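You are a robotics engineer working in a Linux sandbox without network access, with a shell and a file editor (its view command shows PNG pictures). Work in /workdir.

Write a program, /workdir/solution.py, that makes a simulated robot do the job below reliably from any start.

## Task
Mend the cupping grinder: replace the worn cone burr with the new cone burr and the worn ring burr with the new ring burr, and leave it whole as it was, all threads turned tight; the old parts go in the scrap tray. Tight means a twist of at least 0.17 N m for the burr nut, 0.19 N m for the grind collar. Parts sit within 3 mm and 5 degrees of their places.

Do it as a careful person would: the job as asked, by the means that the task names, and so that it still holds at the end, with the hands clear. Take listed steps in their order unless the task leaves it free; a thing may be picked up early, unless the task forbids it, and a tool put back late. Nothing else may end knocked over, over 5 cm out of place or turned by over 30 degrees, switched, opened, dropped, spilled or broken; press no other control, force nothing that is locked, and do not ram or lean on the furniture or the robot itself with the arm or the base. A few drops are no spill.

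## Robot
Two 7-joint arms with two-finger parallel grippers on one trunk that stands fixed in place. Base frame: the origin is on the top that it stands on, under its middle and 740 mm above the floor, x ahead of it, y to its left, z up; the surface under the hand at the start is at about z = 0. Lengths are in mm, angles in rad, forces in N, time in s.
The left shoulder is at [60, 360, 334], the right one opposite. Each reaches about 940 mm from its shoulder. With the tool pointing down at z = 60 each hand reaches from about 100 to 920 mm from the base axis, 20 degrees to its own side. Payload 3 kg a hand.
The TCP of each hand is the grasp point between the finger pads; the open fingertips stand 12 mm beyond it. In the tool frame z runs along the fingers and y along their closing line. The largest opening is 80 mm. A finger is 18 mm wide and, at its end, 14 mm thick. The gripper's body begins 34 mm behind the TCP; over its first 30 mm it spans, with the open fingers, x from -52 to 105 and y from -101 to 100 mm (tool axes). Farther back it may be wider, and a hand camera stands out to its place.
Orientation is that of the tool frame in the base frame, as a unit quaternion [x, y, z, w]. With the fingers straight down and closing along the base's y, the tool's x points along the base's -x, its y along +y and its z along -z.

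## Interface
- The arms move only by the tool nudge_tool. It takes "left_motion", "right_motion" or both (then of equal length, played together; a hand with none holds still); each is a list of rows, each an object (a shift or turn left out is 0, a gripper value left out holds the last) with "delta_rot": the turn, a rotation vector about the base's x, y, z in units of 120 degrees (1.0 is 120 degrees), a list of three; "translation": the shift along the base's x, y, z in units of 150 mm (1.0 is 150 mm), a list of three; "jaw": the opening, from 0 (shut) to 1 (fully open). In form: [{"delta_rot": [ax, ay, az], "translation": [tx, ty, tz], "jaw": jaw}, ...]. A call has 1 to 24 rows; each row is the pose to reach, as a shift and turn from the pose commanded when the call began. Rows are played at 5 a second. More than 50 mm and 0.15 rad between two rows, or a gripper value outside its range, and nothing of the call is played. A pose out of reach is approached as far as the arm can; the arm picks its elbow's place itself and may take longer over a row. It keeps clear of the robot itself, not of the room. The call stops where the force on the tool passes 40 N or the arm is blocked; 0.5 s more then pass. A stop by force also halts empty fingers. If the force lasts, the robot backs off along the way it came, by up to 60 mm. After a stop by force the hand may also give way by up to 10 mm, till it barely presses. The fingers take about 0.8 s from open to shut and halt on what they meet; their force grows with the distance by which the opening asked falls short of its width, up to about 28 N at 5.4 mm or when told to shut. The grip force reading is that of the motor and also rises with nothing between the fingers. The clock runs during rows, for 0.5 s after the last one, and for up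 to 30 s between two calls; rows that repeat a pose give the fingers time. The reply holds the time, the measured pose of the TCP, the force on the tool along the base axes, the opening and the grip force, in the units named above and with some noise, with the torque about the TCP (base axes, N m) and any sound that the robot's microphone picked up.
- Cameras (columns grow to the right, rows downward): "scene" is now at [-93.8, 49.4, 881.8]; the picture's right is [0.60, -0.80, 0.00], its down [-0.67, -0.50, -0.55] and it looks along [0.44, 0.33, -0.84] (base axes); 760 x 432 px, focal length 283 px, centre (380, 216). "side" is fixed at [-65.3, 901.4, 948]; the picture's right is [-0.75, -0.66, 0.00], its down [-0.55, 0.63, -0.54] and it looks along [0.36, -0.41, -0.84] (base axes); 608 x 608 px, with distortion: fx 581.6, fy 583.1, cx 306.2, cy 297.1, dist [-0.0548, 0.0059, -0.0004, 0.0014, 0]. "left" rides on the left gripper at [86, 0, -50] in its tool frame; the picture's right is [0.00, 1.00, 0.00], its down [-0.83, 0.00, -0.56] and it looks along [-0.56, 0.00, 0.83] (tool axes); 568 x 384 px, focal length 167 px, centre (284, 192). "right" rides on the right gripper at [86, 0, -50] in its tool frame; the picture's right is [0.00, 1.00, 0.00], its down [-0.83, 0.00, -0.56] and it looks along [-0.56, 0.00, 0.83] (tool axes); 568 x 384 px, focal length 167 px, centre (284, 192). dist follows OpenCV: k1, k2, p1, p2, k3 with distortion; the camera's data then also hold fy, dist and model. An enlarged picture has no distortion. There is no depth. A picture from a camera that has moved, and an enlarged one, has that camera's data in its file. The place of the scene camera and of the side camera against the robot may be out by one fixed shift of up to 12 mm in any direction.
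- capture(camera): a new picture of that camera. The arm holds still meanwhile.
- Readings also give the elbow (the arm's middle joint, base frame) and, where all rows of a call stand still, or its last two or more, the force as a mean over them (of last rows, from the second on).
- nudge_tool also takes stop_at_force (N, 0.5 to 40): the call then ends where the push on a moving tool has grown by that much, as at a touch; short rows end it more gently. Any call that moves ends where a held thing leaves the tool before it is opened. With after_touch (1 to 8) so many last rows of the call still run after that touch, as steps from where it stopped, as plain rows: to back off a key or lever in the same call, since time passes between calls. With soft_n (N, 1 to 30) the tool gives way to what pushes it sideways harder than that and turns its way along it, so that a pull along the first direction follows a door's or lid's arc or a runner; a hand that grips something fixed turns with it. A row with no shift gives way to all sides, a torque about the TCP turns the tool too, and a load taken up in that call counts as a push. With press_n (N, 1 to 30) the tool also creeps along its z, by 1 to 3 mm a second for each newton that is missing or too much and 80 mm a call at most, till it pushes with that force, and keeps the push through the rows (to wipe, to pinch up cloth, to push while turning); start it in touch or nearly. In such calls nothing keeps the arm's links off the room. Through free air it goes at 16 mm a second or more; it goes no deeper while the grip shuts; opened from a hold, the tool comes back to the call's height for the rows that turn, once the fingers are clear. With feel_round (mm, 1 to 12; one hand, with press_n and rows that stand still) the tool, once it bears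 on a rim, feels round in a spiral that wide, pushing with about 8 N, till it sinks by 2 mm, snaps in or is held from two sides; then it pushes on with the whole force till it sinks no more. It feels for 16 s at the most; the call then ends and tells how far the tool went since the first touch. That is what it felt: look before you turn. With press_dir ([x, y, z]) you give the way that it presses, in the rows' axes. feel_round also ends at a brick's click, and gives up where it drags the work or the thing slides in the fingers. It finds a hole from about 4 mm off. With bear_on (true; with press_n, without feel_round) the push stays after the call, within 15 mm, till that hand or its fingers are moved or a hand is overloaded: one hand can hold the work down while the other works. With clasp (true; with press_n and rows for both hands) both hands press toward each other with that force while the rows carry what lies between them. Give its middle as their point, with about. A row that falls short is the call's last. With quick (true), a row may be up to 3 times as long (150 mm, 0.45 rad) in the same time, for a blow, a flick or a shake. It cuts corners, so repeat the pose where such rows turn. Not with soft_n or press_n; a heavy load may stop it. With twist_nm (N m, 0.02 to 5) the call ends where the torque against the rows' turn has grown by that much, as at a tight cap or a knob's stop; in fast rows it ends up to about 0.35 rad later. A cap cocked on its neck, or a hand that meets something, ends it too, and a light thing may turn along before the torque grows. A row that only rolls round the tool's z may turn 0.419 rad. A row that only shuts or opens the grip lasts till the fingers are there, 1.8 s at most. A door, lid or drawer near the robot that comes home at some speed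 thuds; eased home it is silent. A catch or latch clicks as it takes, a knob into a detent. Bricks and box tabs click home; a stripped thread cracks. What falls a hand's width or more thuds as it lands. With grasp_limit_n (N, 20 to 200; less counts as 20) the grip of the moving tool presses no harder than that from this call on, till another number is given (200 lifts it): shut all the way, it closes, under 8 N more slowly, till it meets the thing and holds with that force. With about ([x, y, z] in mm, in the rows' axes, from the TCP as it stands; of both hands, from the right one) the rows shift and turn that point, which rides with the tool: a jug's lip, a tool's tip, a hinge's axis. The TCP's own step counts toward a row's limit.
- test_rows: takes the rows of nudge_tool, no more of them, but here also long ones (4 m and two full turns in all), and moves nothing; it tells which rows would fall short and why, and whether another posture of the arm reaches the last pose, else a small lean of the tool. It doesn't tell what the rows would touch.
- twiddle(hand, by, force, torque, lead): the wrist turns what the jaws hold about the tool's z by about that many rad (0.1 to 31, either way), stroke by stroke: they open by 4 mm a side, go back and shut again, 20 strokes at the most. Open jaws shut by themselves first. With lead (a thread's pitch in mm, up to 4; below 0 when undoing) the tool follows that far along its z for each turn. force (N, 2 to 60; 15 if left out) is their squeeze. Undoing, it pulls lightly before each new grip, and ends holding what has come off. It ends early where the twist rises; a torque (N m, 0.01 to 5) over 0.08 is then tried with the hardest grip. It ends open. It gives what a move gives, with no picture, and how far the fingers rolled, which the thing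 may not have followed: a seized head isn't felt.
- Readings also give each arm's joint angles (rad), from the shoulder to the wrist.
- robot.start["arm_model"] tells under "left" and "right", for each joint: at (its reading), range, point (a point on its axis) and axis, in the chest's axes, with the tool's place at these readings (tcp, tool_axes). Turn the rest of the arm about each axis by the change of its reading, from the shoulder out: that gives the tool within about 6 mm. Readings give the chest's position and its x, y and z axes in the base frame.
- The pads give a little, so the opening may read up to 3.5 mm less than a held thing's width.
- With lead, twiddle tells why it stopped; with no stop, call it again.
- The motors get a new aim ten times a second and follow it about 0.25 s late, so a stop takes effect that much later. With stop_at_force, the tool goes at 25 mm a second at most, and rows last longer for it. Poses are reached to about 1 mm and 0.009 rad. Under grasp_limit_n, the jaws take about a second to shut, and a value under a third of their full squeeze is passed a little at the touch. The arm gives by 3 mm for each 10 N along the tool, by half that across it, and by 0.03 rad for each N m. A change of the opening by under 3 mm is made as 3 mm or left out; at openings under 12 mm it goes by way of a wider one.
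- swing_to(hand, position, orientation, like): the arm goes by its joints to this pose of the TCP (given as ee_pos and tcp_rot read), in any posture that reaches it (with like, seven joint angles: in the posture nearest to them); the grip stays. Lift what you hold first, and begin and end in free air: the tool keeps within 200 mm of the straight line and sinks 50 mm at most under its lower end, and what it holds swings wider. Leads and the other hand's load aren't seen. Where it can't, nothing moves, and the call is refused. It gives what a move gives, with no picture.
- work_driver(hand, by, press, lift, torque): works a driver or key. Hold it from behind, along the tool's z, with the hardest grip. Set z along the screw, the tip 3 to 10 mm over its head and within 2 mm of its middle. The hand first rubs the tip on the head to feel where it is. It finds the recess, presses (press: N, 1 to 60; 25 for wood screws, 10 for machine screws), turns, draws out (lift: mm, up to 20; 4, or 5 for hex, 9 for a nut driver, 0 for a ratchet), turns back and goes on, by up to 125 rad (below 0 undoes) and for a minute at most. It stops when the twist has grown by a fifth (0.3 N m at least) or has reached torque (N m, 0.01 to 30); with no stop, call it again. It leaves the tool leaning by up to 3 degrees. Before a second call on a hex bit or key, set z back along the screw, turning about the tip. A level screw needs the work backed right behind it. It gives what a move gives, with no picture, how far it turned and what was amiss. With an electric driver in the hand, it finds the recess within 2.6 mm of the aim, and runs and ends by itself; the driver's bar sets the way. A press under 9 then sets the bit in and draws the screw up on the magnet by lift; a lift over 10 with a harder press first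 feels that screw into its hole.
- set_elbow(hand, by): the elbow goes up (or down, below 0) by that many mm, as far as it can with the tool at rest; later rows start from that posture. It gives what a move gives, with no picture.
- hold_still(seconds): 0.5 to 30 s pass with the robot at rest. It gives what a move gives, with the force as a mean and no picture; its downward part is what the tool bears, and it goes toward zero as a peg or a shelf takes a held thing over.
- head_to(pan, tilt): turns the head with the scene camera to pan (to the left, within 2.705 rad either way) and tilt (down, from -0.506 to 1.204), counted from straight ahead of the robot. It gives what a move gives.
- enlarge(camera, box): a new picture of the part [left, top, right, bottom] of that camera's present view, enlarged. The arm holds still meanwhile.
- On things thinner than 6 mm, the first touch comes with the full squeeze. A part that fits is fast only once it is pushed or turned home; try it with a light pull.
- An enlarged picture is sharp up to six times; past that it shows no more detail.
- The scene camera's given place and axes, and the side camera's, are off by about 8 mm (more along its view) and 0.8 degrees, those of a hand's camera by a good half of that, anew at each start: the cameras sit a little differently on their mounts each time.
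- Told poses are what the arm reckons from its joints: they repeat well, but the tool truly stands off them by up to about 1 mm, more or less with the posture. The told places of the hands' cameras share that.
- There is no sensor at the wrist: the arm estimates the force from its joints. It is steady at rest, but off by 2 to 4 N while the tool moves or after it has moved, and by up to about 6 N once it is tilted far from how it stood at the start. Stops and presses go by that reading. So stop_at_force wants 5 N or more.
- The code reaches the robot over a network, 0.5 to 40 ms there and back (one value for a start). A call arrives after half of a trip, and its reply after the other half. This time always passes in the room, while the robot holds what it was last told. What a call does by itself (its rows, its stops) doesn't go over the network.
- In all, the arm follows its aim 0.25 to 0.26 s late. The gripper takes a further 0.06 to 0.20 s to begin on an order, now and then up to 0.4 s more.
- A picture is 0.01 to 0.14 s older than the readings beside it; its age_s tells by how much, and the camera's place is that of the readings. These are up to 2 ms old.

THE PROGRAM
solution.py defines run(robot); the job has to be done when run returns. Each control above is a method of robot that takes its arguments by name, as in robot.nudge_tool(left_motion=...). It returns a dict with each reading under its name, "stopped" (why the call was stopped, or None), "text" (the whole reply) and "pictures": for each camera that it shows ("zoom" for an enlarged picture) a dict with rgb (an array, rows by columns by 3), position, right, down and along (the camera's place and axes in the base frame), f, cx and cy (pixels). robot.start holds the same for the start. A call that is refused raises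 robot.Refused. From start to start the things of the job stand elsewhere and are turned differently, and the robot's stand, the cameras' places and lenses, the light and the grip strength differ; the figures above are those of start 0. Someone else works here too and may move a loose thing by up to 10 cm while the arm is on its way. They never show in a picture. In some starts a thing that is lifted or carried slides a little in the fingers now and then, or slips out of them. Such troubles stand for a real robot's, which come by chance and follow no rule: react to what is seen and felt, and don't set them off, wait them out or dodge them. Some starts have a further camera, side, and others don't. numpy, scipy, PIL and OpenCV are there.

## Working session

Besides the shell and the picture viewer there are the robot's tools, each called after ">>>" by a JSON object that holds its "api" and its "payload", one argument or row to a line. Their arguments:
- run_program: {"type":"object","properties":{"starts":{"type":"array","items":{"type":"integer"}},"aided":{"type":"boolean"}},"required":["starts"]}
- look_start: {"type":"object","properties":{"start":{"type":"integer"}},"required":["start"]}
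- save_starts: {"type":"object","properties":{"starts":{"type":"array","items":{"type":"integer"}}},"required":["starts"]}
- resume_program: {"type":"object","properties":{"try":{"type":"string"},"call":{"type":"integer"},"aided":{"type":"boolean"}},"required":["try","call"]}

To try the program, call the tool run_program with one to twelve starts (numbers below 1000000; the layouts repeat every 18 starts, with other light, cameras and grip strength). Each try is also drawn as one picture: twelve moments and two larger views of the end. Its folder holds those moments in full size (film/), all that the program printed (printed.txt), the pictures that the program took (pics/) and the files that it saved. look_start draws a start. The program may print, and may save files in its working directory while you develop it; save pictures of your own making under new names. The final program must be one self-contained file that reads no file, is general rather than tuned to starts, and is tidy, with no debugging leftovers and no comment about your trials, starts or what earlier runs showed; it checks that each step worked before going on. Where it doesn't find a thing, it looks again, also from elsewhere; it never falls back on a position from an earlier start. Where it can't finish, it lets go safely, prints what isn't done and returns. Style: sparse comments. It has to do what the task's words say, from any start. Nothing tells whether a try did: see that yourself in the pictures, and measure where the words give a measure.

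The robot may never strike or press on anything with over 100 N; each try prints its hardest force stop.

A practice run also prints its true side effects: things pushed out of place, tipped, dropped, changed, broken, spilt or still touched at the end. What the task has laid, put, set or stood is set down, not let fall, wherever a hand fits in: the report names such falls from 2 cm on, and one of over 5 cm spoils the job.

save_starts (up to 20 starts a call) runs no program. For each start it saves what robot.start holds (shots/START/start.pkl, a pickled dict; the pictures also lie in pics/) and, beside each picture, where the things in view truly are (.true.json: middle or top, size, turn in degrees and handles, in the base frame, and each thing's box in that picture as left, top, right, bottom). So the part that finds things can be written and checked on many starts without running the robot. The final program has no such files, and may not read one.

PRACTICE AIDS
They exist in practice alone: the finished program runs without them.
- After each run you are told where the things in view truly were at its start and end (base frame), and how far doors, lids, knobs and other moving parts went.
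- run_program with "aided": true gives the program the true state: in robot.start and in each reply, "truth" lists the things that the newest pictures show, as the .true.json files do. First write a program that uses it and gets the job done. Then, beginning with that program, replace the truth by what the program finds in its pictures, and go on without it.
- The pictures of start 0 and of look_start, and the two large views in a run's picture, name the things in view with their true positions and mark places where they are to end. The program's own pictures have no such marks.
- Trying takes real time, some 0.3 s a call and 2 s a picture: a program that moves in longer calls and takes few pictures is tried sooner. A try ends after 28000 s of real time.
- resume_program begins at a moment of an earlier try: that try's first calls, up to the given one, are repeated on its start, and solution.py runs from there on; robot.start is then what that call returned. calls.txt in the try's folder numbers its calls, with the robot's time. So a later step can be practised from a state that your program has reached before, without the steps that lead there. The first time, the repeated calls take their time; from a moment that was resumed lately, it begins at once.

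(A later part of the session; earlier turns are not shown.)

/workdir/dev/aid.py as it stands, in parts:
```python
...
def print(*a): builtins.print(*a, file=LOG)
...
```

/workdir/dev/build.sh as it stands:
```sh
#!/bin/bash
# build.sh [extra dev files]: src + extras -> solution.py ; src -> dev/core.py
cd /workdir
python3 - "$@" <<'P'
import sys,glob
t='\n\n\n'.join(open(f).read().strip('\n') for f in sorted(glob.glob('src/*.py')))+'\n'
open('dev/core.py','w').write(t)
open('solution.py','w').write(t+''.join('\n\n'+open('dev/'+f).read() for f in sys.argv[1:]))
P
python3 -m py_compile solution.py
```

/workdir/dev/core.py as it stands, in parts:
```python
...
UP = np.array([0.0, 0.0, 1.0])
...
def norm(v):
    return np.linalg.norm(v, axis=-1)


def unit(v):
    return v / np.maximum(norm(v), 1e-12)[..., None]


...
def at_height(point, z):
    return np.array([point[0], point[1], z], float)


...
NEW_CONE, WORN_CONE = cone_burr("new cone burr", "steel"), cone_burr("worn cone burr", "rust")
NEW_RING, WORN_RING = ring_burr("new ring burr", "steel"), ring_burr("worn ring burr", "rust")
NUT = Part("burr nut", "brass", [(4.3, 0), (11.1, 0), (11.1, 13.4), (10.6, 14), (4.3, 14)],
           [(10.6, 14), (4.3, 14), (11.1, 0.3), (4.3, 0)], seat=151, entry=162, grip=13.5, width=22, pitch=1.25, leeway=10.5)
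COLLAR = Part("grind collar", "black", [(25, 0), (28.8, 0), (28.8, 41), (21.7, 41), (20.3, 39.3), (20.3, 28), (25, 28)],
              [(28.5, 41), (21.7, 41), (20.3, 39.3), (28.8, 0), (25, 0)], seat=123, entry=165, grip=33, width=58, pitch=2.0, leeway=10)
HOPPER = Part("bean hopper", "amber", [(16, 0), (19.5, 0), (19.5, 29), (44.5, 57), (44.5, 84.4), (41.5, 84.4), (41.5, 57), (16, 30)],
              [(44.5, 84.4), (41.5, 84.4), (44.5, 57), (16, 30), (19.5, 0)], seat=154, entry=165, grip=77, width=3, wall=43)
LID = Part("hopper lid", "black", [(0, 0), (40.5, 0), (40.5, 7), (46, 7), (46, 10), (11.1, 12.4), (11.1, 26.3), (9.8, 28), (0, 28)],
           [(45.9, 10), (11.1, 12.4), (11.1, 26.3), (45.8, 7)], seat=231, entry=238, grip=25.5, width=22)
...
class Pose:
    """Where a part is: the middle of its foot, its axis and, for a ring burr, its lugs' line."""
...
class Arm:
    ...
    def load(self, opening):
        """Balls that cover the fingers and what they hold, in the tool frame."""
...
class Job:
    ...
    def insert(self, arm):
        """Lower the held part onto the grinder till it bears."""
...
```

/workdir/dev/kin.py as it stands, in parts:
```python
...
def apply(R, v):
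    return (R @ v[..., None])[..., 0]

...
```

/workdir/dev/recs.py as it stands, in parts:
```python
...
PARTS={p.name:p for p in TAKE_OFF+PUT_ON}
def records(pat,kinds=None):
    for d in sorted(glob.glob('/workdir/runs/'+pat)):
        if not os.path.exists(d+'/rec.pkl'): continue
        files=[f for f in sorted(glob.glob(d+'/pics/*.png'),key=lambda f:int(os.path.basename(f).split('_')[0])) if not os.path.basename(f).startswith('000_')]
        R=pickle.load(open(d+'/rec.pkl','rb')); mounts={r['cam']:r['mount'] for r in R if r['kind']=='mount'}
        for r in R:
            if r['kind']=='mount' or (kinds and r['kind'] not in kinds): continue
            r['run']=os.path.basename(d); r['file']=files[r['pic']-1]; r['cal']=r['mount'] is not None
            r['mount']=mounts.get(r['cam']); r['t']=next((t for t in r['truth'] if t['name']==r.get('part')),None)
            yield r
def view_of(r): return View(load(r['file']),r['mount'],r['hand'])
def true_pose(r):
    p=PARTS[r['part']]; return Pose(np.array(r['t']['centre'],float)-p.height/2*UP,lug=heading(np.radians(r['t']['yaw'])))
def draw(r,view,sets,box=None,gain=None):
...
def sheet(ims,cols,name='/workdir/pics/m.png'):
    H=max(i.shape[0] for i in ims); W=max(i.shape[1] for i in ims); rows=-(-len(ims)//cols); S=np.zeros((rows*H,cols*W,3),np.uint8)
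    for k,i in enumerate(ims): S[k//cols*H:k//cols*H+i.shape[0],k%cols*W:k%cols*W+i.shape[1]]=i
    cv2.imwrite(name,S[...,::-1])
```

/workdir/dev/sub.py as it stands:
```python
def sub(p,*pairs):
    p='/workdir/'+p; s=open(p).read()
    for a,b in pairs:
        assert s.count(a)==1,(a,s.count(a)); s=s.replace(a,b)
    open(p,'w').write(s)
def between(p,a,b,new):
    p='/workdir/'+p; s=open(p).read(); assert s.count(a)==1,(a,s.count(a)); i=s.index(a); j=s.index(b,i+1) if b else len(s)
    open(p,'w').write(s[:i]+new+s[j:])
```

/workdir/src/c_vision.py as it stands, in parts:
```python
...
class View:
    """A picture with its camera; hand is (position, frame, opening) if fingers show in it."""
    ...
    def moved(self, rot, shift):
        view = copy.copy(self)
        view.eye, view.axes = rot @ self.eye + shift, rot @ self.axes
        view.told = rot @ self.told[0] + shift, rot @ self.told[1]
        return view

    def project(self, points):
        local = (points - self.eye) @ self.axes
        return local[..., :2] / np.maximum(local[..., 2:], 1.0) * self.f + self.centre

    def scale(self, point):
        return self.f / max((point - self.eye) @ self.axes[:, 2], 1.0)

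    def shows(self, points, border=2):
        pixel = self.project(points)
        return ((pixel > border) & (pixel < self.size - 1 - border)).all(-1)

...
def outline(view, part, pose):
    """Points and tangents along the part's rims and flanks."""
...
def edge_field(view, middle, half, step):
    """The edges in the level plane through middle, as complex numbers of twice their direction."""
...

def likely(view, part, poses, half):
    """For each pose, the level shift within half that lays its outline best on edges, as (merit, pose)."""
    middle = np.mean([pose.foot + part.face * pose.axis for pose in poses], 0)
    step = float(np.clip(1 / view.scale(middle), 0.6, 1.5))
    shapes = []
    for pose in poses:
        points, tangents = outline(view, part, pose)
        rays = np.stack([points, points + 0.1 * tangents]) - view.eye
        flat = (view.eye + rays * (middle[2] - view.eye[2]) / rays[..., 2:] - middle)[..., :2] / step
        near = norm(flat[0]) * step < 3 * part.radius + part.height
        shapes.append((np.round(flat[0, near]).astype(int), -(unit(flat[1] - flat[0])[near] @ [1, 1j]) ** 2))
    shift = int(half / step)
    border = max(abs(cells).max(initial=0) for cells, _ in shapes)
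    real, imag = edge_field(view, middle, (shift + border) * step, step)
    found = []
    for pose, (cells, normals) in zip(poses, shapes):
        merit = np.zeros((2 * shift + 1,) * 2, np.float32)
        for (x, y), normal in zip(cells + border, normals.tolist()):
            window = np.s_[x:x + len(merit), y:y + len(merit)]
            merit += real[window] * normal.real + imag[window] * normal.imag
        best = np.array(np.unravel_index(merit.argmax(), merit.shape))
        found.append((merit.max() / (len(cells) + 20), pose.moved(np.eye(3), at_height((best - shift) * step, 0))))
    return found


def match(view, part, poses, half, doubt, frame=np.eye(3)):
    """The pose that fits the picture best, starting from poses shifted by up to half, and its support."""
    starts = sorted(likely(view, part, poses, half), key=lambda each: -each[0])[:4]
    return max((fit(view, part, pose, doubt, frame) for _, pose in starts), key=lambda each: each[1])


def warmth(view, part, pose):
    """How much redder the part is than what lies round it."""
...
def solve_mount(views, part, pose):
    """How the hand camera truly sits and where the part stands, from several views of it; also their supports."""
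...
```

```bash
cd /workdir; cat > /tmp/p.py <<'P'
import sys; sys.path.insert(0,'/workdir/dev')
from sub import *
between('src/c_vision.py','def solve_mount(',None,'''def solve_mount(sightings, height):
    """How the hand camera truly sits, from (view, place) of one point at a known height. Gives mount, point and misses."""
    def misses(x):
        return np.array([(axes @ (x[:3] + Rotation.from_rotvec(x[3:6]).apply(local)) + eye) - at_height(x[6:], height)
                         for (eye, axes), local in seen])

    seen = [(view.told, (place - view.eye) @ view.axes) for view, place in sightings]
    doubt = np.array([4, 4, 6, 0.007, 0.007, 0.007])
    x = least_squares(lambda x: np.append(x[:6] / doubt, misses(x) / 0.4), [0] * 6 + [*sightings[0][1][:2]], x_scale="jac").x
    return x[:6], at_height(x[6:], height), misses(x)
''')
P
python3 /tmp/p.py; dev/build.sh; cat > dev/t_cal.py <<'P'
from recs import *
import time
for d in sorted(glob.glob('/workdir/runs/'+sys.argv[1])):
    A=pickle.load(open(d+'/rec.pkl','rb')); R={r['n']:r for r in records(os.path.basename(d),['upright'])}; out={}
    for m in A:
        if m['kind']!='mount': continue
        p=PARTS[m['part']]; views=[]; t0=time.time(); s=[]; ages=[]
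        ns=[n for n in R if R[n]['cam']==m['cam'] and not R[n]['cal'] and R[n]['part']==p.name and R[n]['half']<50]
        for n in ns:
            r=R[n]; pic=load(r['file']); v=View(pic,None,r['hand']); ages.append(pic.get('age_s'))
            P,k=match(v,p,[Pose(r['foot']+z*UP) for z in (-8,-4,0,4,8)],r['half'],(3,3,5,0.02,0.02,0)); s.append(k)
            if k>0.35: views.append((v,P.foot+p.face*P.axis))
        T=np.array(m['known'][p.name]['centre'])
        mount,P,miss=solve_mount(views,R[ns[0]]['foot'][2]+p.face); out[m['cam']]=mount
        print(d[-2:],m['cam'][0],p.name[:6],mount*[1,1,1,100,100,100],(P-T)[:2],'xy',norm(miss[:,:2]),'z',miss[:,2])
    pickle.dump(out,open(d+'/mounts.pkl','wb'))
P
python3 dev/t_cal.py '020*'
```

```text
36 l hopper [4.75 1.72 2.69 0.19 0.44 0.08] [0.4  0.69] xy [0.07 0.19 0.09 0.14 0.04 0.01] z [ 0.11  0.05 -0.12 -0.24  0.31 -0.1 ]
36 r bean h [ 5.29  2.38  5.26 -0.39 -0.18 -0.13] [0.38 0.49] xy [0.4  0.34 0.18 0.27 0.1  0.25] z [-0.59 -0.48  0.79  0.63 -0.2   0.11]
38 l hopper [ 1.07 -0.8   5.73 -0.03  0.05 -0.04] [-0.7  -0.56] xy [0.06 0.11 0.12 0.27 0.18 0.13] z [ 0.08  0.22 -0.31 -0.11  0.17 -0.02]
38 r hopper [-1.75  2.98 12.73 -0.34 -0.21 -0.09] [-0.44  0.61] xy [0.08 0.06 0.2  0.02 0.13 0.07] z [ 0.16  0.53 -0.31 -0.21  0.06 -0.19]
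40 l hopper [-8.73 -3.32 -1.21  0.18 -0.16  0.07] [ 0.24 -0.13] xy [0.2  0.2  0.14 0.17 0.15 0.14] z [-0.08  0.46 -0.17 -0.11  0.09 -0.19]
40 r hopper [-2.04 -5.92 -0.51 -0.17 -0.27 -0.11] [-0.5   0.28] xy [0.18 0.08 0.01 0.02 0.04 0.16] z [-0.28  0.29 -0.13 -0.15  0.38 -0.08]
41 l hopper [ 0.4   2.59 15.73 -0.06  0.01 -0.  ] [ 1.04 -0.65] xy [0.08 0.08 0.07 0.13 0.11 0.07] z [ 0.37  0.06 -0.18 -0.37  0.02  0.14]
41 r hopper [ 4.16 -1.25 -4.89 -0.16 -0.22 -0.15] [-0.05 -0.87] xy [0.12 0.12 0.33 0.07 0.37 0.18] z [-0.05  0.01 -0.01 -0.12  0.01  0.16]
42 l hopper [-2.05 -3.91 -8.03  0.16 -0.55 -0.47] [0.23 0.05] xy [0.07 0.33 0.16 0.26 0.21 0.18] z [-0.12 -0.01 -0.12 -0.21  0.32  0.13]
42 r hopper [ 2.71 -1.67 -2.37  0.25 -0.07 -0.13] [-0.41  0.54] xy [0.18 0.15 0.1  0.1  0.16 0.08] z [-0.1   0.3  -0.09 -0.38  0.21  0.07]
44 l hopper [-5.33 -0.39  4.28 -0.28 -0.22 -0.08] [-0.02  0.72] xy [0.26 0.21 0.06 0.01 0.23 0.06] z [-0.12  0.45 -0.31  0.24 -0.13 -0.12]
44 r hopper [-1.53 -0.55 -1.43 -0.1   0.26  0.22] [ 0.46 -0.28] xy [0.12 0.16 0.13 0.08 0.06 0.12] z [-0.38  0.19 -0.11  0.06  0.23  0.  ]
47 l hopper [-1.18 -0.33 -2.57  0.66 -0.06  0.03] [ 1.07 -0.2 ] xy [0.06 0.28 0.18 0.08 0.16 0.19] z [ 0.23  0.25  0.03 -0.26 -0.14 -0.12]
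47 r hopper [-3.82  3.31 -1.62  0.04  0.26  0.32] [-0.32 -0.39] xy [0.28 0.37 0.02 0.23 0.15 0.11] z [ 0.26  0.49 -0.41 -0.59  0.21  0.01]
49 l hopper [ 2.89 -0.93 -2.69  0.24  0.55  0.18] [-0.33  0.48] xy [0.25 0.34 0.15 0.4  0.26 0.47] z [ 0.21 -0.16 -0.34 -0.1   0.13  0.26]
49 r hopper [-1.38 -1.66 -1.49 -0.58 -0.27 -0.15] [ 0.44 -0.32] xy [0.16 0.17 0.16 0.04 0.04 0.15] z [ 0.1   0.07 -0.58 -0.01  0.38  0.04]
50 l hopper [-2.69 -1.28  0.05  1.07  0.07  0.24] [-1.13 -0.69] xy [0.08 0.33 0.58 0.06 0.21 0.18] z [ 0.03  0.26 -0.72 -0.35  0.71  0.08]
50 r hopper [ 0.01  0.54 -0.58  0.31 -0.28 -0.2 ] [0.   0.36] xy [0.13 0.13 0.11 0.23 0.34 0.15] z [ 0.42  0.58 -0.91 -0.13 -0.1   0.14]
51 l hopper [-1.95  1.45 10.07 -0.31 -0.4  -0.25] [-0.23  0.66] xy [0.11 0.11 0.03 0.19 0.16 0.11] z [ 0.18 -0.15 -0.32 -0.05  0.28  0.08]
51 r hopper [-2.07  4.02 -1.19  0.44  0.06  0.14] [0.34 0.79] xy [0.13 0.2  0.24 0.12 0.17 0.18] z [ 0.    0.3  -0.3  -0.22  0.29 -0.1 ]
52 r hopper [-3.64  0.83  1.44  0.08 -0.25 -0.04] [-0.25  0.46] xy [0.11 0.26 0.23 0.18 0.2  0.23] z [-0.09  0.11 -0.16 -0.09  0.38 -0.19]
52 l new co [ 0.83 -5.58  7.42  0.41  0.64  0.37] [-0.99 -0.35] xy [0.26 0.16 0.08 0.17 0.26 0.23] z [-0.21  0.16 -0.02 -0.33  0.35  0.11]
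53 l hopper [ 3.04 -2.54 -0.77  0.06  0.29  0.08] [-1.37 -0.03] xy [0.1  0.09 0.12 0.04 0.06 0.17] z [-0.24  0.14 -0.08  0.11  0.11 -0.02]
53 r hopper [-8.84  0.36 11.82  0.24 -0.63 -0.15] [-0.36 -0.5 ] xy [0.11 0.14 0.11 0.07 0.26 0.14] z [ 0.06  0.1  -0.64  0.12  0.44 -0.03]
```

```bash
cd /workdir; python3 - <<'P'
import sys; sys.path.insert(0,'dev')
from sub import *
sub('dev/recs.py',("mounts={r['cam']:r['mount'] for r in R if r['kind']=='mount'}","mounts=pickle.load(open(d+'/mounts.pkl','rb')) if os.path.exists(d+'/mounts.pkl') else {r['cam']:r['mount'] for r in R if r['kind']=='mount'}"))
P
python3 - <<'P'
import sys; sys.path.insert(0,'/workdir/dev')
from recs import *
from collections import Counter
R=list(records('020*'))
print(Counter((r['kind'],r.get('part'),r.get('half')) for r in R))
W=[r for r in R if r['kind']=='upright' and r['half']==280 and r['part']=='new cone burr' and r['t']]
sheet([draw(r,view_of(r),[],gain=1) for r in W[:6]],3)
P
```

```text
Counter({('upright', 'hopper lid', 20): 134, ('upright', 'grind collar', 280): 59, ('upright', 'new ring burr', 280): 41, ('upright', 'new cone burr', 280): 40, ('held', 'burr nut', None): 32, ('held', 'grind collar', None): 30, ('upright', 'worn ring burr', 20): 30, ('upright', 'bean hopper', 20): 29, ('upright', 'burr nut', 20): 28, ('upright', 'grind collar', 20): 26, ('held', 'hopper lid', None): 24, ('held', 'bean hopper', None): 24, ('upright', 'new cone burr', 20): 23, ('upright', 'hopper lid', 45): 22, ('tray', None, 330): 22, ('held', 'new cone burr', None): 22, ('held', 'worn ring burr', None): 16, ('upright', 'worn cone burr', 20): 16, ('held', 'worn cone burr', None): 16, ('upright', 'hopper lid', 300): 12, ('leaflet', None, None): 12, ('slots', None, None): 11, ('upright', 'new ring burr', 20):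 11, ('lugs', 'worn ring burr', None): 8, ('lugs', 'new ring burr', None): 8, ('held', 'new ring burr', None): 8, ('upright', 'worn ring burr', 280): 3, ('upright', 'bean hopper', 45): 1, ('upright', 'burr nut', 280): 1, ('upright', 'new cone burr', 45): 1})
```

View /workdir/pics/m.png

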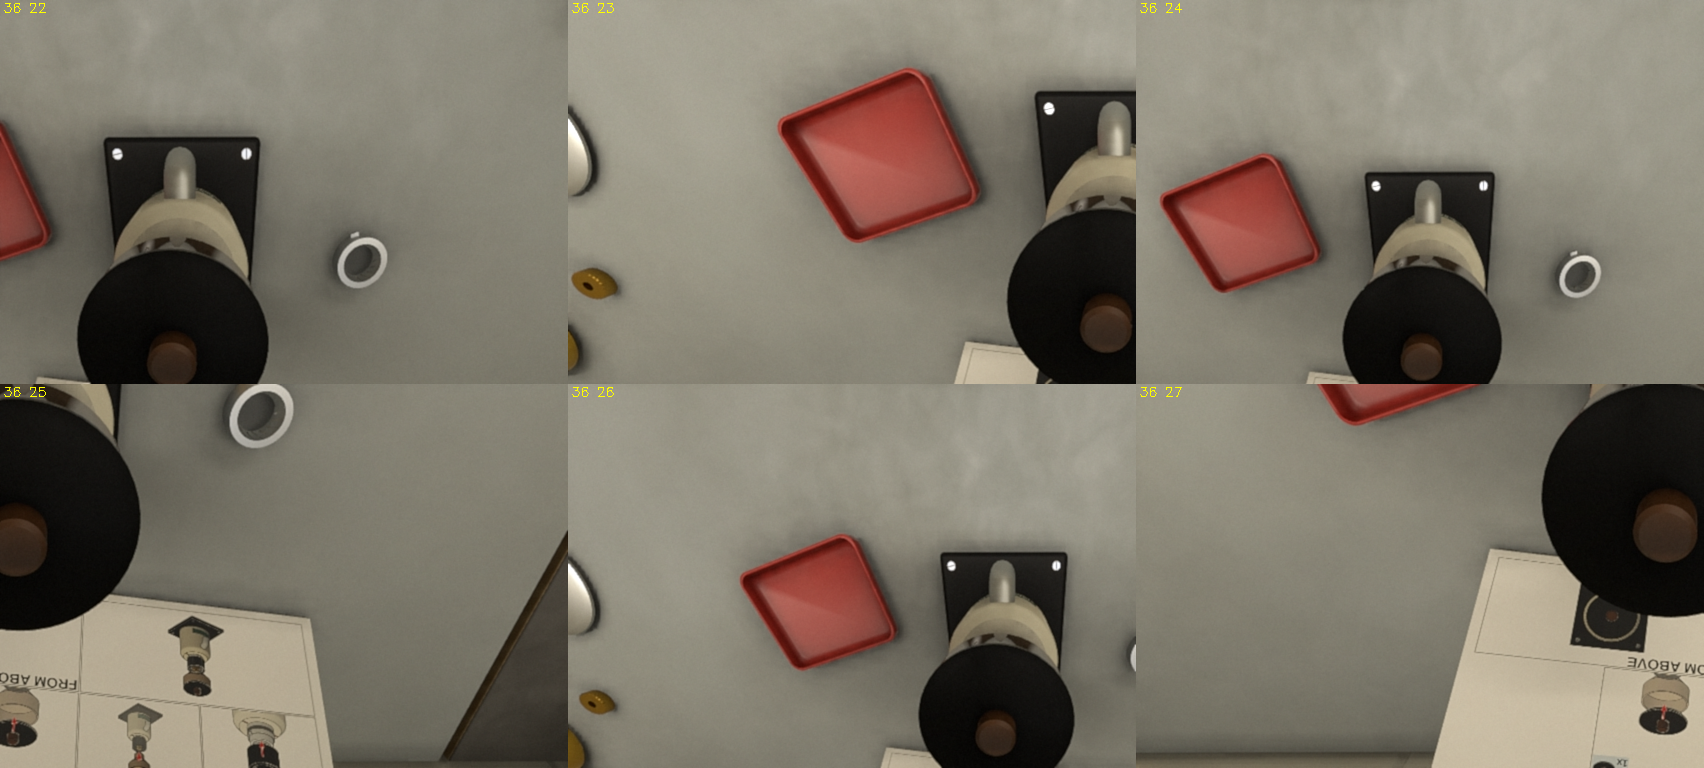

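```bash
cd /workdir; cat > /tmp/p.py <<'P'
import sys; sys.path.insert(0,'/workdir/dev')
from sub import *
between('src/c_vision.py','def likely(','def match(','''def likely(view, part, poses, half):
    """For each pose, the level shift within half that lays its outline best on edges, as (merit, pose)."""
    middle = np.mean([pose.foot + part.face * pose.axis for pose in poses], 0)
    step = float(np.clip(1 / view.scale(middle), 0.6, 1.5))
    shapes = []
    for pose in poses:
        points, tangents = outline(view, part, pose)
        rays = np.stack([points, points + 0.1 * tangents]) - view.eye
        flat = view.eye + rays * (middle[2] - view.eye[2]) / rays[..., 2:]
        near = norm(flat[0] - points) < 3 * part.radius + part.height
        shapes.append((np.round((flat[0, near] - middle)[:, :2] / step).astype(int),
                       -(unit(flat[1] - flat[0])[near] @ [1, 1j, 0]) ** 2))
    shift = int(half / step)
    border = max(abs(cells).max(initial=0) for cells, _ in shapes)
    real, imag = edge_field(view, middle, (shift + border) * step, step)
    found = []
    for pose, (cells, normals) in zip(poses, shapes):
        merit = np.zeros((2 * shift + 1,) * 2, np.float32)
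        for (x, y), normal in zip(cells + border, normals.tolist()):
            window = np.s_[x:x + len(merit), y:y + len(merit)]
            merit += real[window] * normal.real + imag[window] * normal.imag
        best = np.array(np.unravel_index(merit.argmax(), merit.shape))
        found.append((merit.max() / (len(cells) + 20), pose.moved(np.eye(3), at_height((best - shift) * step, 0))))
    return found


''')
P
python3 /tmp/p.py; dev/build.sh; cat > dev/t_wide.py <<'P'
from recs import *
import time
from multiprocessing import Pool
R=[r for r in records('020*',['upright']) if r['half']==280 and r['part'].startswith('new')]
def job(r):
    v=view_of(r); p=PARTS[r['part']]; t0=time.time()
    ticks=np.arange(-300,301,60); C=r['foot']+np.stack(np.meshgrid(ticks,ticks,[0.]),-1).reshape(-1,3); C=C[v.shows(C,0)]
    P,k=match(v,p,[Pose(c) for c in C],33,(3,3,0.3,0.01,0.01,0))
    t=r['known'].get(p.name); T=np.array(t['centre'],float) if t else None
    vis=t is not None and v.shows(T,15)
    return r['run'][-2:],r['n'],p.name,vis,round(k,2),(P.foot-T)[:2] if t else None,warmth(v,p,P),round(time.time()-t0,1),len(C)
if __name__=='__main__':
    with Pool(2) as pool:
        for x in sorted(pool.map(job,R),key=lambda x:(x[2],x[4])): print(*x)
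P
OMP_NUM_THREADS=1 python3 dev/t_wide.py
```

```text
52 31 new cone burr False 0.23 [ 183.69 -257.7 ] [0.35 0.34 0.34] 0.2 53
52 43 new cone burr False 0.28 [ 243.72 -474.59] [0.86 0.52 0.5 ] 0.2 51
52 32 new cone burr False 0.29 [ 332.11 -113.77] [0.54 0.54 0.55] 0.2 57
53 41 new cone burr False 0.29 [ 279.09 -511.96] [1.   0.73 0.26] 0.2 43
47 41 new cone burr False 0.31 [ 205.35 -523.99] [0.41 0.39 0.35] 0.3 53
50 38 new cone burr False 0.31 [ -34.99 -271.02] [0.31 0.31 0.31] 0.2 52
52 38 new cone burr False 0.31 [ 182.82 -323.07] [2.35 2.38 2.37] 0.2 54
53 40 new cone burr False 0.31 [151.24 153.59] [0.46 0.47 0.49] 0.2 45
36 22 new cone burr False 0.32 [ 161.21 -427.9 ] [0.99 0.55 0.54] 0.3 52
47 42 new cone burr False 0.32 [ -13.76 -319.5 ] [1.31 1.25 1.19] 0.2 50
36 24 new cone burr False 0.33 [ 102.45 -243.76] [0.31 0.3  0.3 ] 0.3 62
36 26 new cone burr False 0.33 [ 102.61 -243.73] [0.3  0.29 0.3 ] 0.2 60
52 30 new cone burr False 0.33 [ 183.95 -258.68] [0.36 0.34 0.35] 0.2 52
53 42 new cone burr False 0.34 [137.29  44.  ] [0.26 0.25 0.26] 0.2 60
40 39 new cone burr True 0.36 [-173.37   26.54] [0.31 0.31 0.31] 0.2 52
49 40 new cone burr False 0.37 [-219.26 -280.26] [0.71 0.73 0.81] 0.2 52
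47 44 new cone burr False 0.38 [ 357.09 -357.85] [0.64 0.54 0.52] 0.2 64
52 34 new cone burr False 0.38 [ 393.89 -505.17] [0.52 0.43 0.32] 0.2 52
36 23 new cone burr False 0.39 [ 147.32 -759.63] [0.7  0.72 0.8 ] 0.2 53
36 27 new cone burr False 0.4 [ 490.28 -310.69] [0.37 0.34 0.33] 0.3 64
52 36 new cone burr False 0.4 [ 499.29 -392.1 ] [0.59 0.57 0.52] 0.2 47
53 45 new cone burr False 0.4 [ 338.1 -142.7] [0.44 0.39 0.37] 0.3 59
36 25 new cone burr False 0.44 [ 517.74 -184.59] [0.55 0.48 0.46] 0.3 64
53 43 new cone burr False 0.44 [421.37  41.03] [0.42 0.4  0.37] 0.3 51
47 43 new cone burr False 0.46 [ 249.89 -294.1 ] [0.49 0.45 0.4 ] 0.3 64
52 33 new cone burr False 0.47 [ 459.03 -291.38] [0.6  0.52 0.41] 0.3 64
53 44 new cone burr False 0.47 [302.6 647.3] [1. 1. 1.] 0.2 43
47 40 new cone burr False 0.51 [-1.48 -0.88] [0.61 0.63 0.69] 0.2 52
38 38 new cone burr True 0.56 [-0.3   1.62] [1.66 1.7  1.84] 0.2 44
52 44 new cone burr True 0.57 [0.07 4.01] [1.57 1.61 1.84] 0.2 52
51 39 new cone burr True 0.59 [-0.    1.25] [1.79 1.8  1.88] 0.2 52
49 41 new cone burr True 0.61 [ 1.44 -1.81] [1.1  1.08 1.06] 0.3 53
47 45 new cone burr True 0.62 [-0.9  -0.23] [1.36 1.36 1.42] 0.2 45
36 28 new cone burr True 0.65 [-0.77 -0.08] [1.3  1.28 1.31] 0.2 54
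50 39 new cone burr True 0.72 [1.04 0.39] [1.82 1.81 1.88] 0.2 53
53 47 new cone burr True 0.74 [-0.79 -0.62] [1.13 1.1  1.1 ] 0.2 43
42 37 new cone burr True 0.75 [-1.26  1.26] [1.43 1.43 1.52] 0.2 52
41 38 new cone burr True 0.76 [-0.57 -0.8 ] [1.67 1.62 1.62] 0.2 52
44 37 new cone burr True 0.76 [ 0.34 -0.75] [1.49 1.46 1.5 ] 0.2 52
52 37 new cone burr False 0.79 [-190.95 -714.71] [1. 1. 1.] 0.3 64
47 51 new ring burr False 0.3 [ 244.06 -392.83] [0.59 0.45 0.34] 0.3 62
51 42 new ring burr False 0.3 [ 446.86 -294.57] [0.4  0.39 0.39] 0.3 54
38 40 new ring burr False 0.31 [  51.04 -291.65] [1. 1. 1.] 0.3 52
47 43 new ring burr False 0.31 [ 620.58 -177.03] [0.61 0.63 0.67] 0.3 64
47 45 new ring burr False 0.32 [215.95  25.37] [0.93 0.93 0.94] 0.2 45
52 30 new ring burr False 0.33 [  32.76 -191.43] [2.55 1.95 1.62] 0.2 52
41 41 new ring burr False 0.35 [ 129.33 -365.3 ] [0.78 0.75 0.7 ] 0.2 61
51 44 new ring burr False 0.35 [  82.9  -838.44] [0.72 0.73 0.76] 0.2 56
51 39 new ring burr False 0.36 [ 248.11 -335.47] [3.21 2.55 2.2 ] 0.2 52
47 44 new ring burr False 0.37 [ 366.65 -279.42] [2.93 2.21 1.86] 0.3 64
47 46 new ring burr False 0.37 [ 200.59 -773.97] [0.2  0.19 0.18] 0.2 55
49 41 new ring burr False 0.37 [303.69 -54.85] [2.89 2.16 1.78] 0.2 53
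50 38 new ring burr False 0.37 [  40.07 -141.18] [0.82 0.82 0.79] 0.2 52
38 38 new ring burr False 0.38 [ 233.06 -478.07] [1. 1. 1.] 0.2 44
41 40 new ring burr False 0.38 [ 312.29 -354.72] [2.61 1.78 1.41] 0.3 54
41 42 new ring burr False 0.38 [ 502.21 -334.03] [1. 1. 1.] 0.3 63
47 40 new ring burr False 0.38 [ 367.65 -275.42] [2.92 2.41 2.11] 0.2 52
51 41 new ring burr False 0.38 [ 248.38 -335.06] [3.01 2.43 2.09] 0.3 61
51 40 new ring burr False 0.39 [  82.22 -327.8 ] [1. 1. 1.] 0.2 48
41 38 new ring burr False 0.4 [ 304.49 -360.43] [2.37 1.78 1.39] 0.2 52
51 43 new ring burr False 0.4 [ 320.24 -572.73] [0.27 0.26 0.27] 0.3 56
41 39 new ring burr False 0.41 [ 133.76 -348.84] [1.01 1.02 1.  ] 0.3 53
47 42 new ring burr False 0.41 [ 367.41 -274.95] [2.97 2.39 2.08] 0.2 50
49 42 new ring burr True 0.41 [-3.56  3.24] [0.8  0.79 0.79] 0.2 56
47 48 new ring burr False 0.43 [ 439.04 -252.49] [1. 1. 1.] 0.2 45
47 49 new ring burr False 0.44 [ 450.03 -482.8 ] [0.26 0.25 0.25] 0.2 52
47 50 new ring burr False 0.45 [ 450.23 -482.94] [0.27 0.27 0.26] 0.2 51
47 41 new ring burr False 0.51 [ 200.02 -274.31] [1. 1. 1.] 0.3 53
49 40 new ring burr False 0.53 [ 5.31 -1.74] [1. 1. 1.] 0.2 52
47 52 new ring burr True 0.65 [-1.66  0.13] [1.54 1.6  1.78] 0.2 47
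51 45 new ring burr True 0.66 [0.52 1.5 ] [1.38 1.37 1.38] 0.2 45
38 39 new ring burr False 0.67 [ 216.05 -283.14] [1. 1. 1.] 0.3 52
44 37 new ring burr True 0.71 [0.03 0.25] [1.77 1.68 1.76] 0.2 52
50 39 new ring burr True 0.75 [ 0.69 -0.03] [2.03 1.99 2.09] 0.2 53
52 31 new ring burr True 0.76 [ 1.47 -0.6 ] [1.17 1.16 1.17] 0.2 53
53 40 new ring burr True 0.77 [ 0.52 -2.08] [1.93 2.04 2.2 ] 0.2 45
41 43 new ring burr True 0.79 [-1.73 -1.57] [1.07 1.06 1.06] 0.2 45
38 41 new ring burr True 0.8 [0.01 2.66] [1.34 1.33 1.4 ] 0.2 47
40 39 new ring burr True 0.81 [-2.12  0.61] [1.77 1.81 1.98] 0.2 52
36 22 new ring burr True 0.83 [-0.66  0.59] [1.53 1.54 1.64] 0.2 52
42 37 new ring burr True 0.87 [-1.25  0.6 ] [1.56 1.54 1.57] 0.2 52
```

```bash
cd /workdir; python3 - <<'P'
import sys; sys.path.insert(0,'/workdir/dev')
from recs import *
ims=[]
want={('40',39,'new cone burr'),('49',42,'new ring burr'),('38',38,'new cone burr'),('52',44,'new cone burr'),('51',39,'new cone burr'),('49',41,'new cone burr'),('47',52,'new ring burr'),('47',45,'new cone burr')}
for r in records('020*',['upright']):
    if (r['run'][-2:],r['n'],r['part']) in want:
        v=view_of(r); p=PARTS[r['part']]; P=true_pose(r); print(r['run'],r['n'],v.scale(P.foot),v.project(P.foot))
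        ims.append(draw(r,v,[(outline(v,p,P)[0][::3],(0,255,0))],(P.foot+10*UP,45),1))
sheet(ims,4)
P
```

```text
020_start38 38 1.2019499063439794 [506.74 151.23]
020_start40 39 0.9273389018896907 [212.67 347.17]
020_start47 45 1.0436702888130043 [229.65 235.27]
020_start47 52 1.0749667890307122 [277.56 200.04]
020_start49 41 1.0579791732871626 [364.77 247.21]
020_start49 42 1.234324263261368 [158.93  23.98]
020_start51 39 1.2797368350526133 [390.03  72.09]
020_start52 44 1.1432738999175467 [179.43 179.99]
```

View /workdir/pics/m.png

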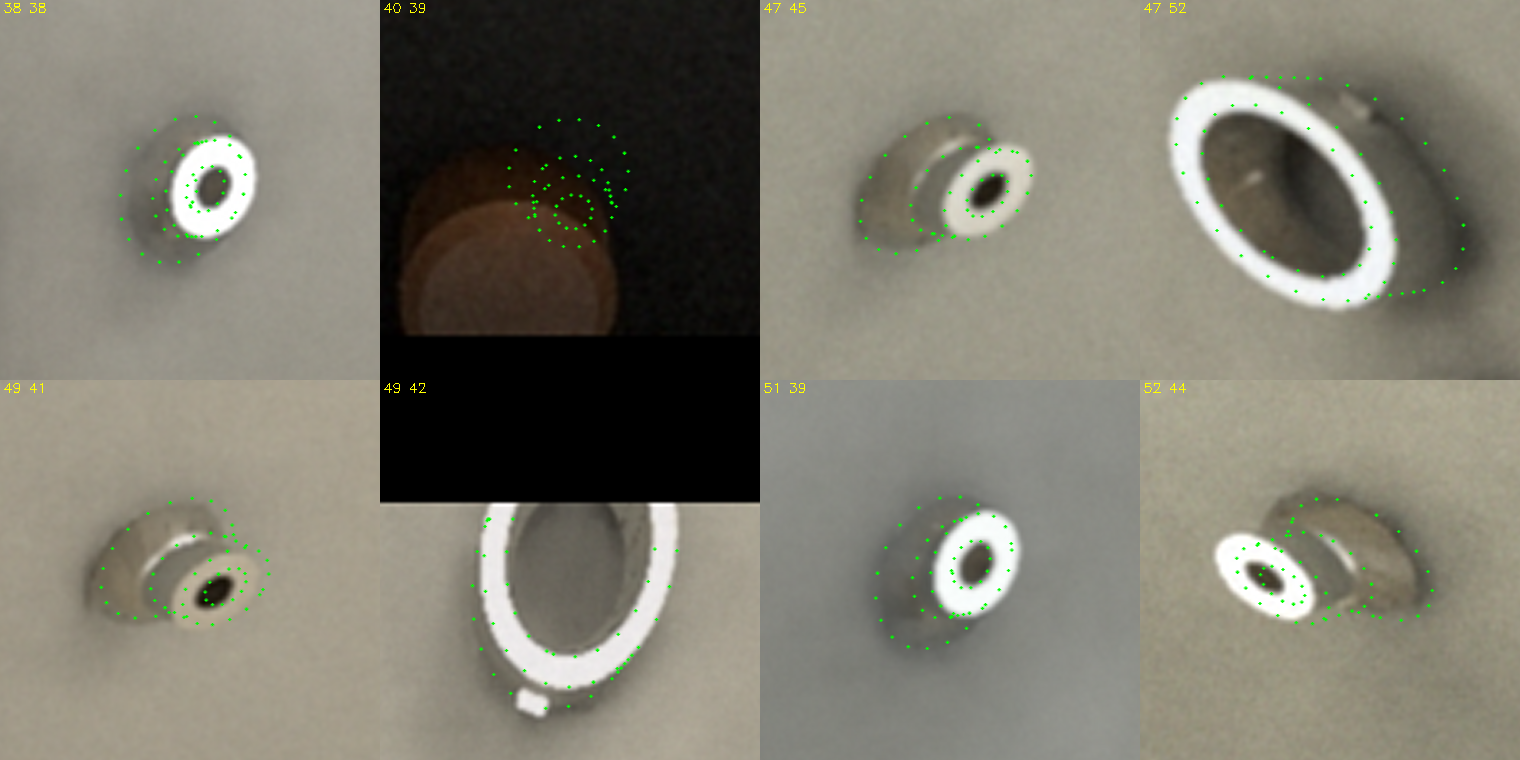

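```bash
cd /workdir; cat > dev/t_close.py <<'P'
from recs import *
import time
from multiprocessing import Pool
R=[r for r in records('020*',['upright']) if r['half']==20 and r['cal']]
def job(r):
    v=view_of(r); p=PARTS[r['part']]; t0=time.time()
    if not r['t']: return None
    T=true_pose(r)
    P,k=match(v,p,[Pose(r['foot'])],20,(3,3,0.5,0.01,0.01,0))
    others={}
    for q in (NEW_CONE,NEW_RING,NUT,COLLAR,HOPPER,LID):
        if q.name.split()[-2]!=p.name.split()[-2] or q.name.split()[-1]!=p.name.split()[-1]:
            others[q.name.replace('new ','')[:6]]=round(match(v,q,[Pose(at_height(r['foot'],0 if r['foot'][2]<50 else q.seat))],30,(3,3,0.5,0.01,0.01,0))[1],2)
    return p.name,r['foot'][2]>50,r['run'][-2:],r['n'],round(k,2),P.foot-T.foot,r['t']['tilt'],warmth(v,p,P),others
if __name__=='__main__':
    with Pool(2) as pool: X=[x for x in pool.map(job,R) if x]
    for key in sorted({x[:2] for x in X}):
        Y=[x for x in X if x[:2]==key]; G=[x for x in Y if abs(x[5][2])<3 and x[6]<3]
        if G:
            print(key,len(G),'support',np.percentile([x[4] for x in G],[0,25,50,100]),'err mean',np.mean([x[5] for x in G],0),'max',np.abs([x[5] for x in G]).max(0))
            w=np.array([x[7] for x in G]); print('     bright',np.percentile(w.mean(1),[0,50,100]),'r/b',np.percentile(w[:,0]/w[:,2],[0,50,100]),'others',{k:max(x[8][k] for x in G) for k in G[0][8]})
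        for x in Y:
            if not any(x is g for g in G) or norm(x[5][:2])>1.8: print('   ??',*x[2:7])
P
OMP_NUM_THREADS=1 python3 dev/t_close.py
```

```text
('bean hopper', np.False_) 12 support [0.44 0.54 0.62 0.68] err mean [-0.18 -0.25  0.67] max [2.72 1.23 1.08]
     bright [0.69 0.74 0.83] r/b [1.32 1.47 1.65] others {'cone b': 0.29, 'ring b': 0.29, 'burr n': 0.35, 'grind ': 0.31, 'hopper': 0.32}
   ?? 49 83 0.62 [ 1.87 -1.23  0.51] 0
   ?? 53 91 0.44 [-2.72 -0.35  0.24] 0
('bean hopper', np.True_) 12 support [0.47 0.55 0.58 0.62] err mean [-0.35 -0.17  0.88] max [1.84 1.43 1.27]
     bright [0.54 0.73 0.8 ] r/b [1.28 1.67 1.83] others {'cone b': 0.39, 'ring b': 0.35, 'burr n': 0.56, 'grind ': 0.31, 'hopper': 0.32}
   ?? 53 72 0.47 [ 1.84 -0.57  0.84] 0
('burr nut', np.False_) 17 support [0.66 0.81 0.84 0.92] err mean [-0.97 -1.73  0.15] max [14.95 29.84  0.6 ]
     bright [0.57 0.84 1.35] r/b [3.37 4.11 4.74] others {'cone b': 0.44, 'ring b': 0.45, 'grind ': 0.5, 'bean h': 0.64, 'hopper': 0.41}
   ?? 50 282 0.84 [-14.95 -29.84   0.14] 1
   ?? 53 235 0.66 [-1.33 -1.32  0.48] 0
('burr nut', np.True_) 11 support [0.74 0.78 0.81 0.87] err mean [-0.31  0.27  0.1 ] max [1.45 0.82 0.58]
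     bright [0.57 0.75 1.81] r/b [2.73 4.29 5.31] others {'cone b': 0.55, 'ring b': 0.5, 'grind ': 0.46, 'bean h': 0.62, 'hopper': 0.0}
('grind collar', np.False_) 14 support [0.48 0.53 0.56 0.72] err mean [-0.26  0.3  -0.  ] max [1.97 1.61 0.47]
     bright [0.19 0.28 0.58] r/b [1.08 1.12 1.32] others {'cone b': 0.4, 'ring b': 0.34, 'burr n': 0.37, 'bean h': 0.4, 'hopper': 0.29}
   ?? 53 138 0.48 [-1.97 -0.47  0.47] 0
('grind collar', np.True_) 12 support [0.42 0.47 0.55 0.62] err mean [-0.17  0.04  0.19] max [1.02 0.92 0.71]
     bright [0.17 0.26 0.5 ] r/b [1.08 1.22 1.38] others {'cone b': 0.29, 'ring b': 0.36, 'burr n': 0.78, 'bean h': 0.52, 'hopper': 0.78}
('hopper lid', np.False_) 12 support [0.77 0.82 0.86 0.91] err mean [0.02 0.12 0.12] max [1.57 1.27 0.48]
     bright [0.11 0.14 0.21] r/b [1.1  1.2  1.47] others {'cone b': 0.27, 'ring b': 0.3, 'burr n': 0.36, 'grind ': 0.29, 'bean h': 0.54}
('hopper lid', np.True_) 12 support [0.78 0.86 0.88 0.93] err mean [-0.01  0.1   0.23] max [0.7  0.82 1.03]
     bright [0.11 0.14 0.2 ] r/b [1.07 1.27 1.48] others {'cone b': 0.33, 'ring b': 0.33, 'burr n': 0.34, 'grind ': 0.31, 'bean h': 0.31}
('new cone burr', np.False_) 10 support [0.82 0.87 0.89 0.93] err mean [-0.32  0.3   0.11] max [1.6  1.23 0.57]
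     bright [0.8  1.23 2.75] r/b [0.88 1.11 1.28] others {'ring b': 0.42, 'burr n': 0.4, 'grind ': 0.39, 'bean h': 0.64, 'hopper': 0.42}
('new cone burr', np.True_) 8 support [0.69 0.7  0.73 0.8 ] err mean [-0.26  0.32  0.15] max [1.38 1.21 0.41]
     bright [0.94 1.14 1.22] r/b [1.15 1.21 1.38] others {'ring b': 0.6, 'burr n': 0.5, 'grind ': 0.46, 'bean h': 0.61, 'hopper': 0.0}
('new ring burr', np.False_) 8 support [0.75 0.79 0.81 0.89] err mean [-0.2   0.27  0.07] max [0.58 0.97 0.24]
     bright [0.99 1.12 1.39] r/b [1.1  1.16 1.33] others {'cone b': 0.37, 'burr n': 0.37, 'grind ': 0.36, 'bean h': 0.58, 'hopper': 0.35}
('new ring burr', np.True_) 3 support [0.66 0.67 0.67 0.69] err mean [-0.11  0.3   0.2 ] max [0.76 0.67 0.23]
     bright [0.84 1.02 1.31] r/b [1.17 1.18 1.54] others {'cone b': 0.38, 'burr n': 0.82, 'grind ': 0.39, 'bean h': 0.52, 'hopper': 0.0}
('worn cone burr', np.False_) 8 support [0.8  0.83 0.84 0.87] err mean [-0.08 -0.03  0.14] max [1.1  1.58 0.51]
     bright [0.78 0.9  1.09] r/b [0.81 0.96 1.25] others {'ring b': 0.34, 'burr n': 0.38, 'grind ': 0.42, 'bean h': 0.6, 'hopper': 0.39}
   ?? 50 244 0.87 [-1.1  -1.58  0.18] 0
('worn cone burr', np.True_) 8 support [0.66 0.67 0.69 0.77] err mean [-0.44 -0.    0.11] max [1.26 0.81 0.55]
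     bright [0.35 0.41 0.47] r/b [1.71 2.07 2.22] others {'ring b': 0.55, 'burr n': 0.5, 'grind ': 0.5, 'bean h': 0.63, 'hopper': 0.0}
('worn ring burr', np.False_) 8 support [0.84 0.86 0.89 0.91] err mean [-0.34  0.13  0.22] max [1.6  1.01 1.  ]
     bright [0.65 0.87 1.11] r/b [0.76 1.16 1.31] others {'cone b': 0.36, 'burr n': 0.36, 'grind ': 0.36, 'bean h': 0.6, 'hopper': 0.33}
('worn ring burr', np.True_) 22 support [0.51 0.6  0.62 0.68] err mean [-0.18  0.28  0.17] max [1.12 0.93 0.92]
     bright [0.33 0.41 0.55] r/b [1.93 2.12 2.64] others {'cone b': 0.36, 'burr n': 0.85, 'grind ': 0.42, 'bean h': 0.57, 'hopper': 0.0}
```

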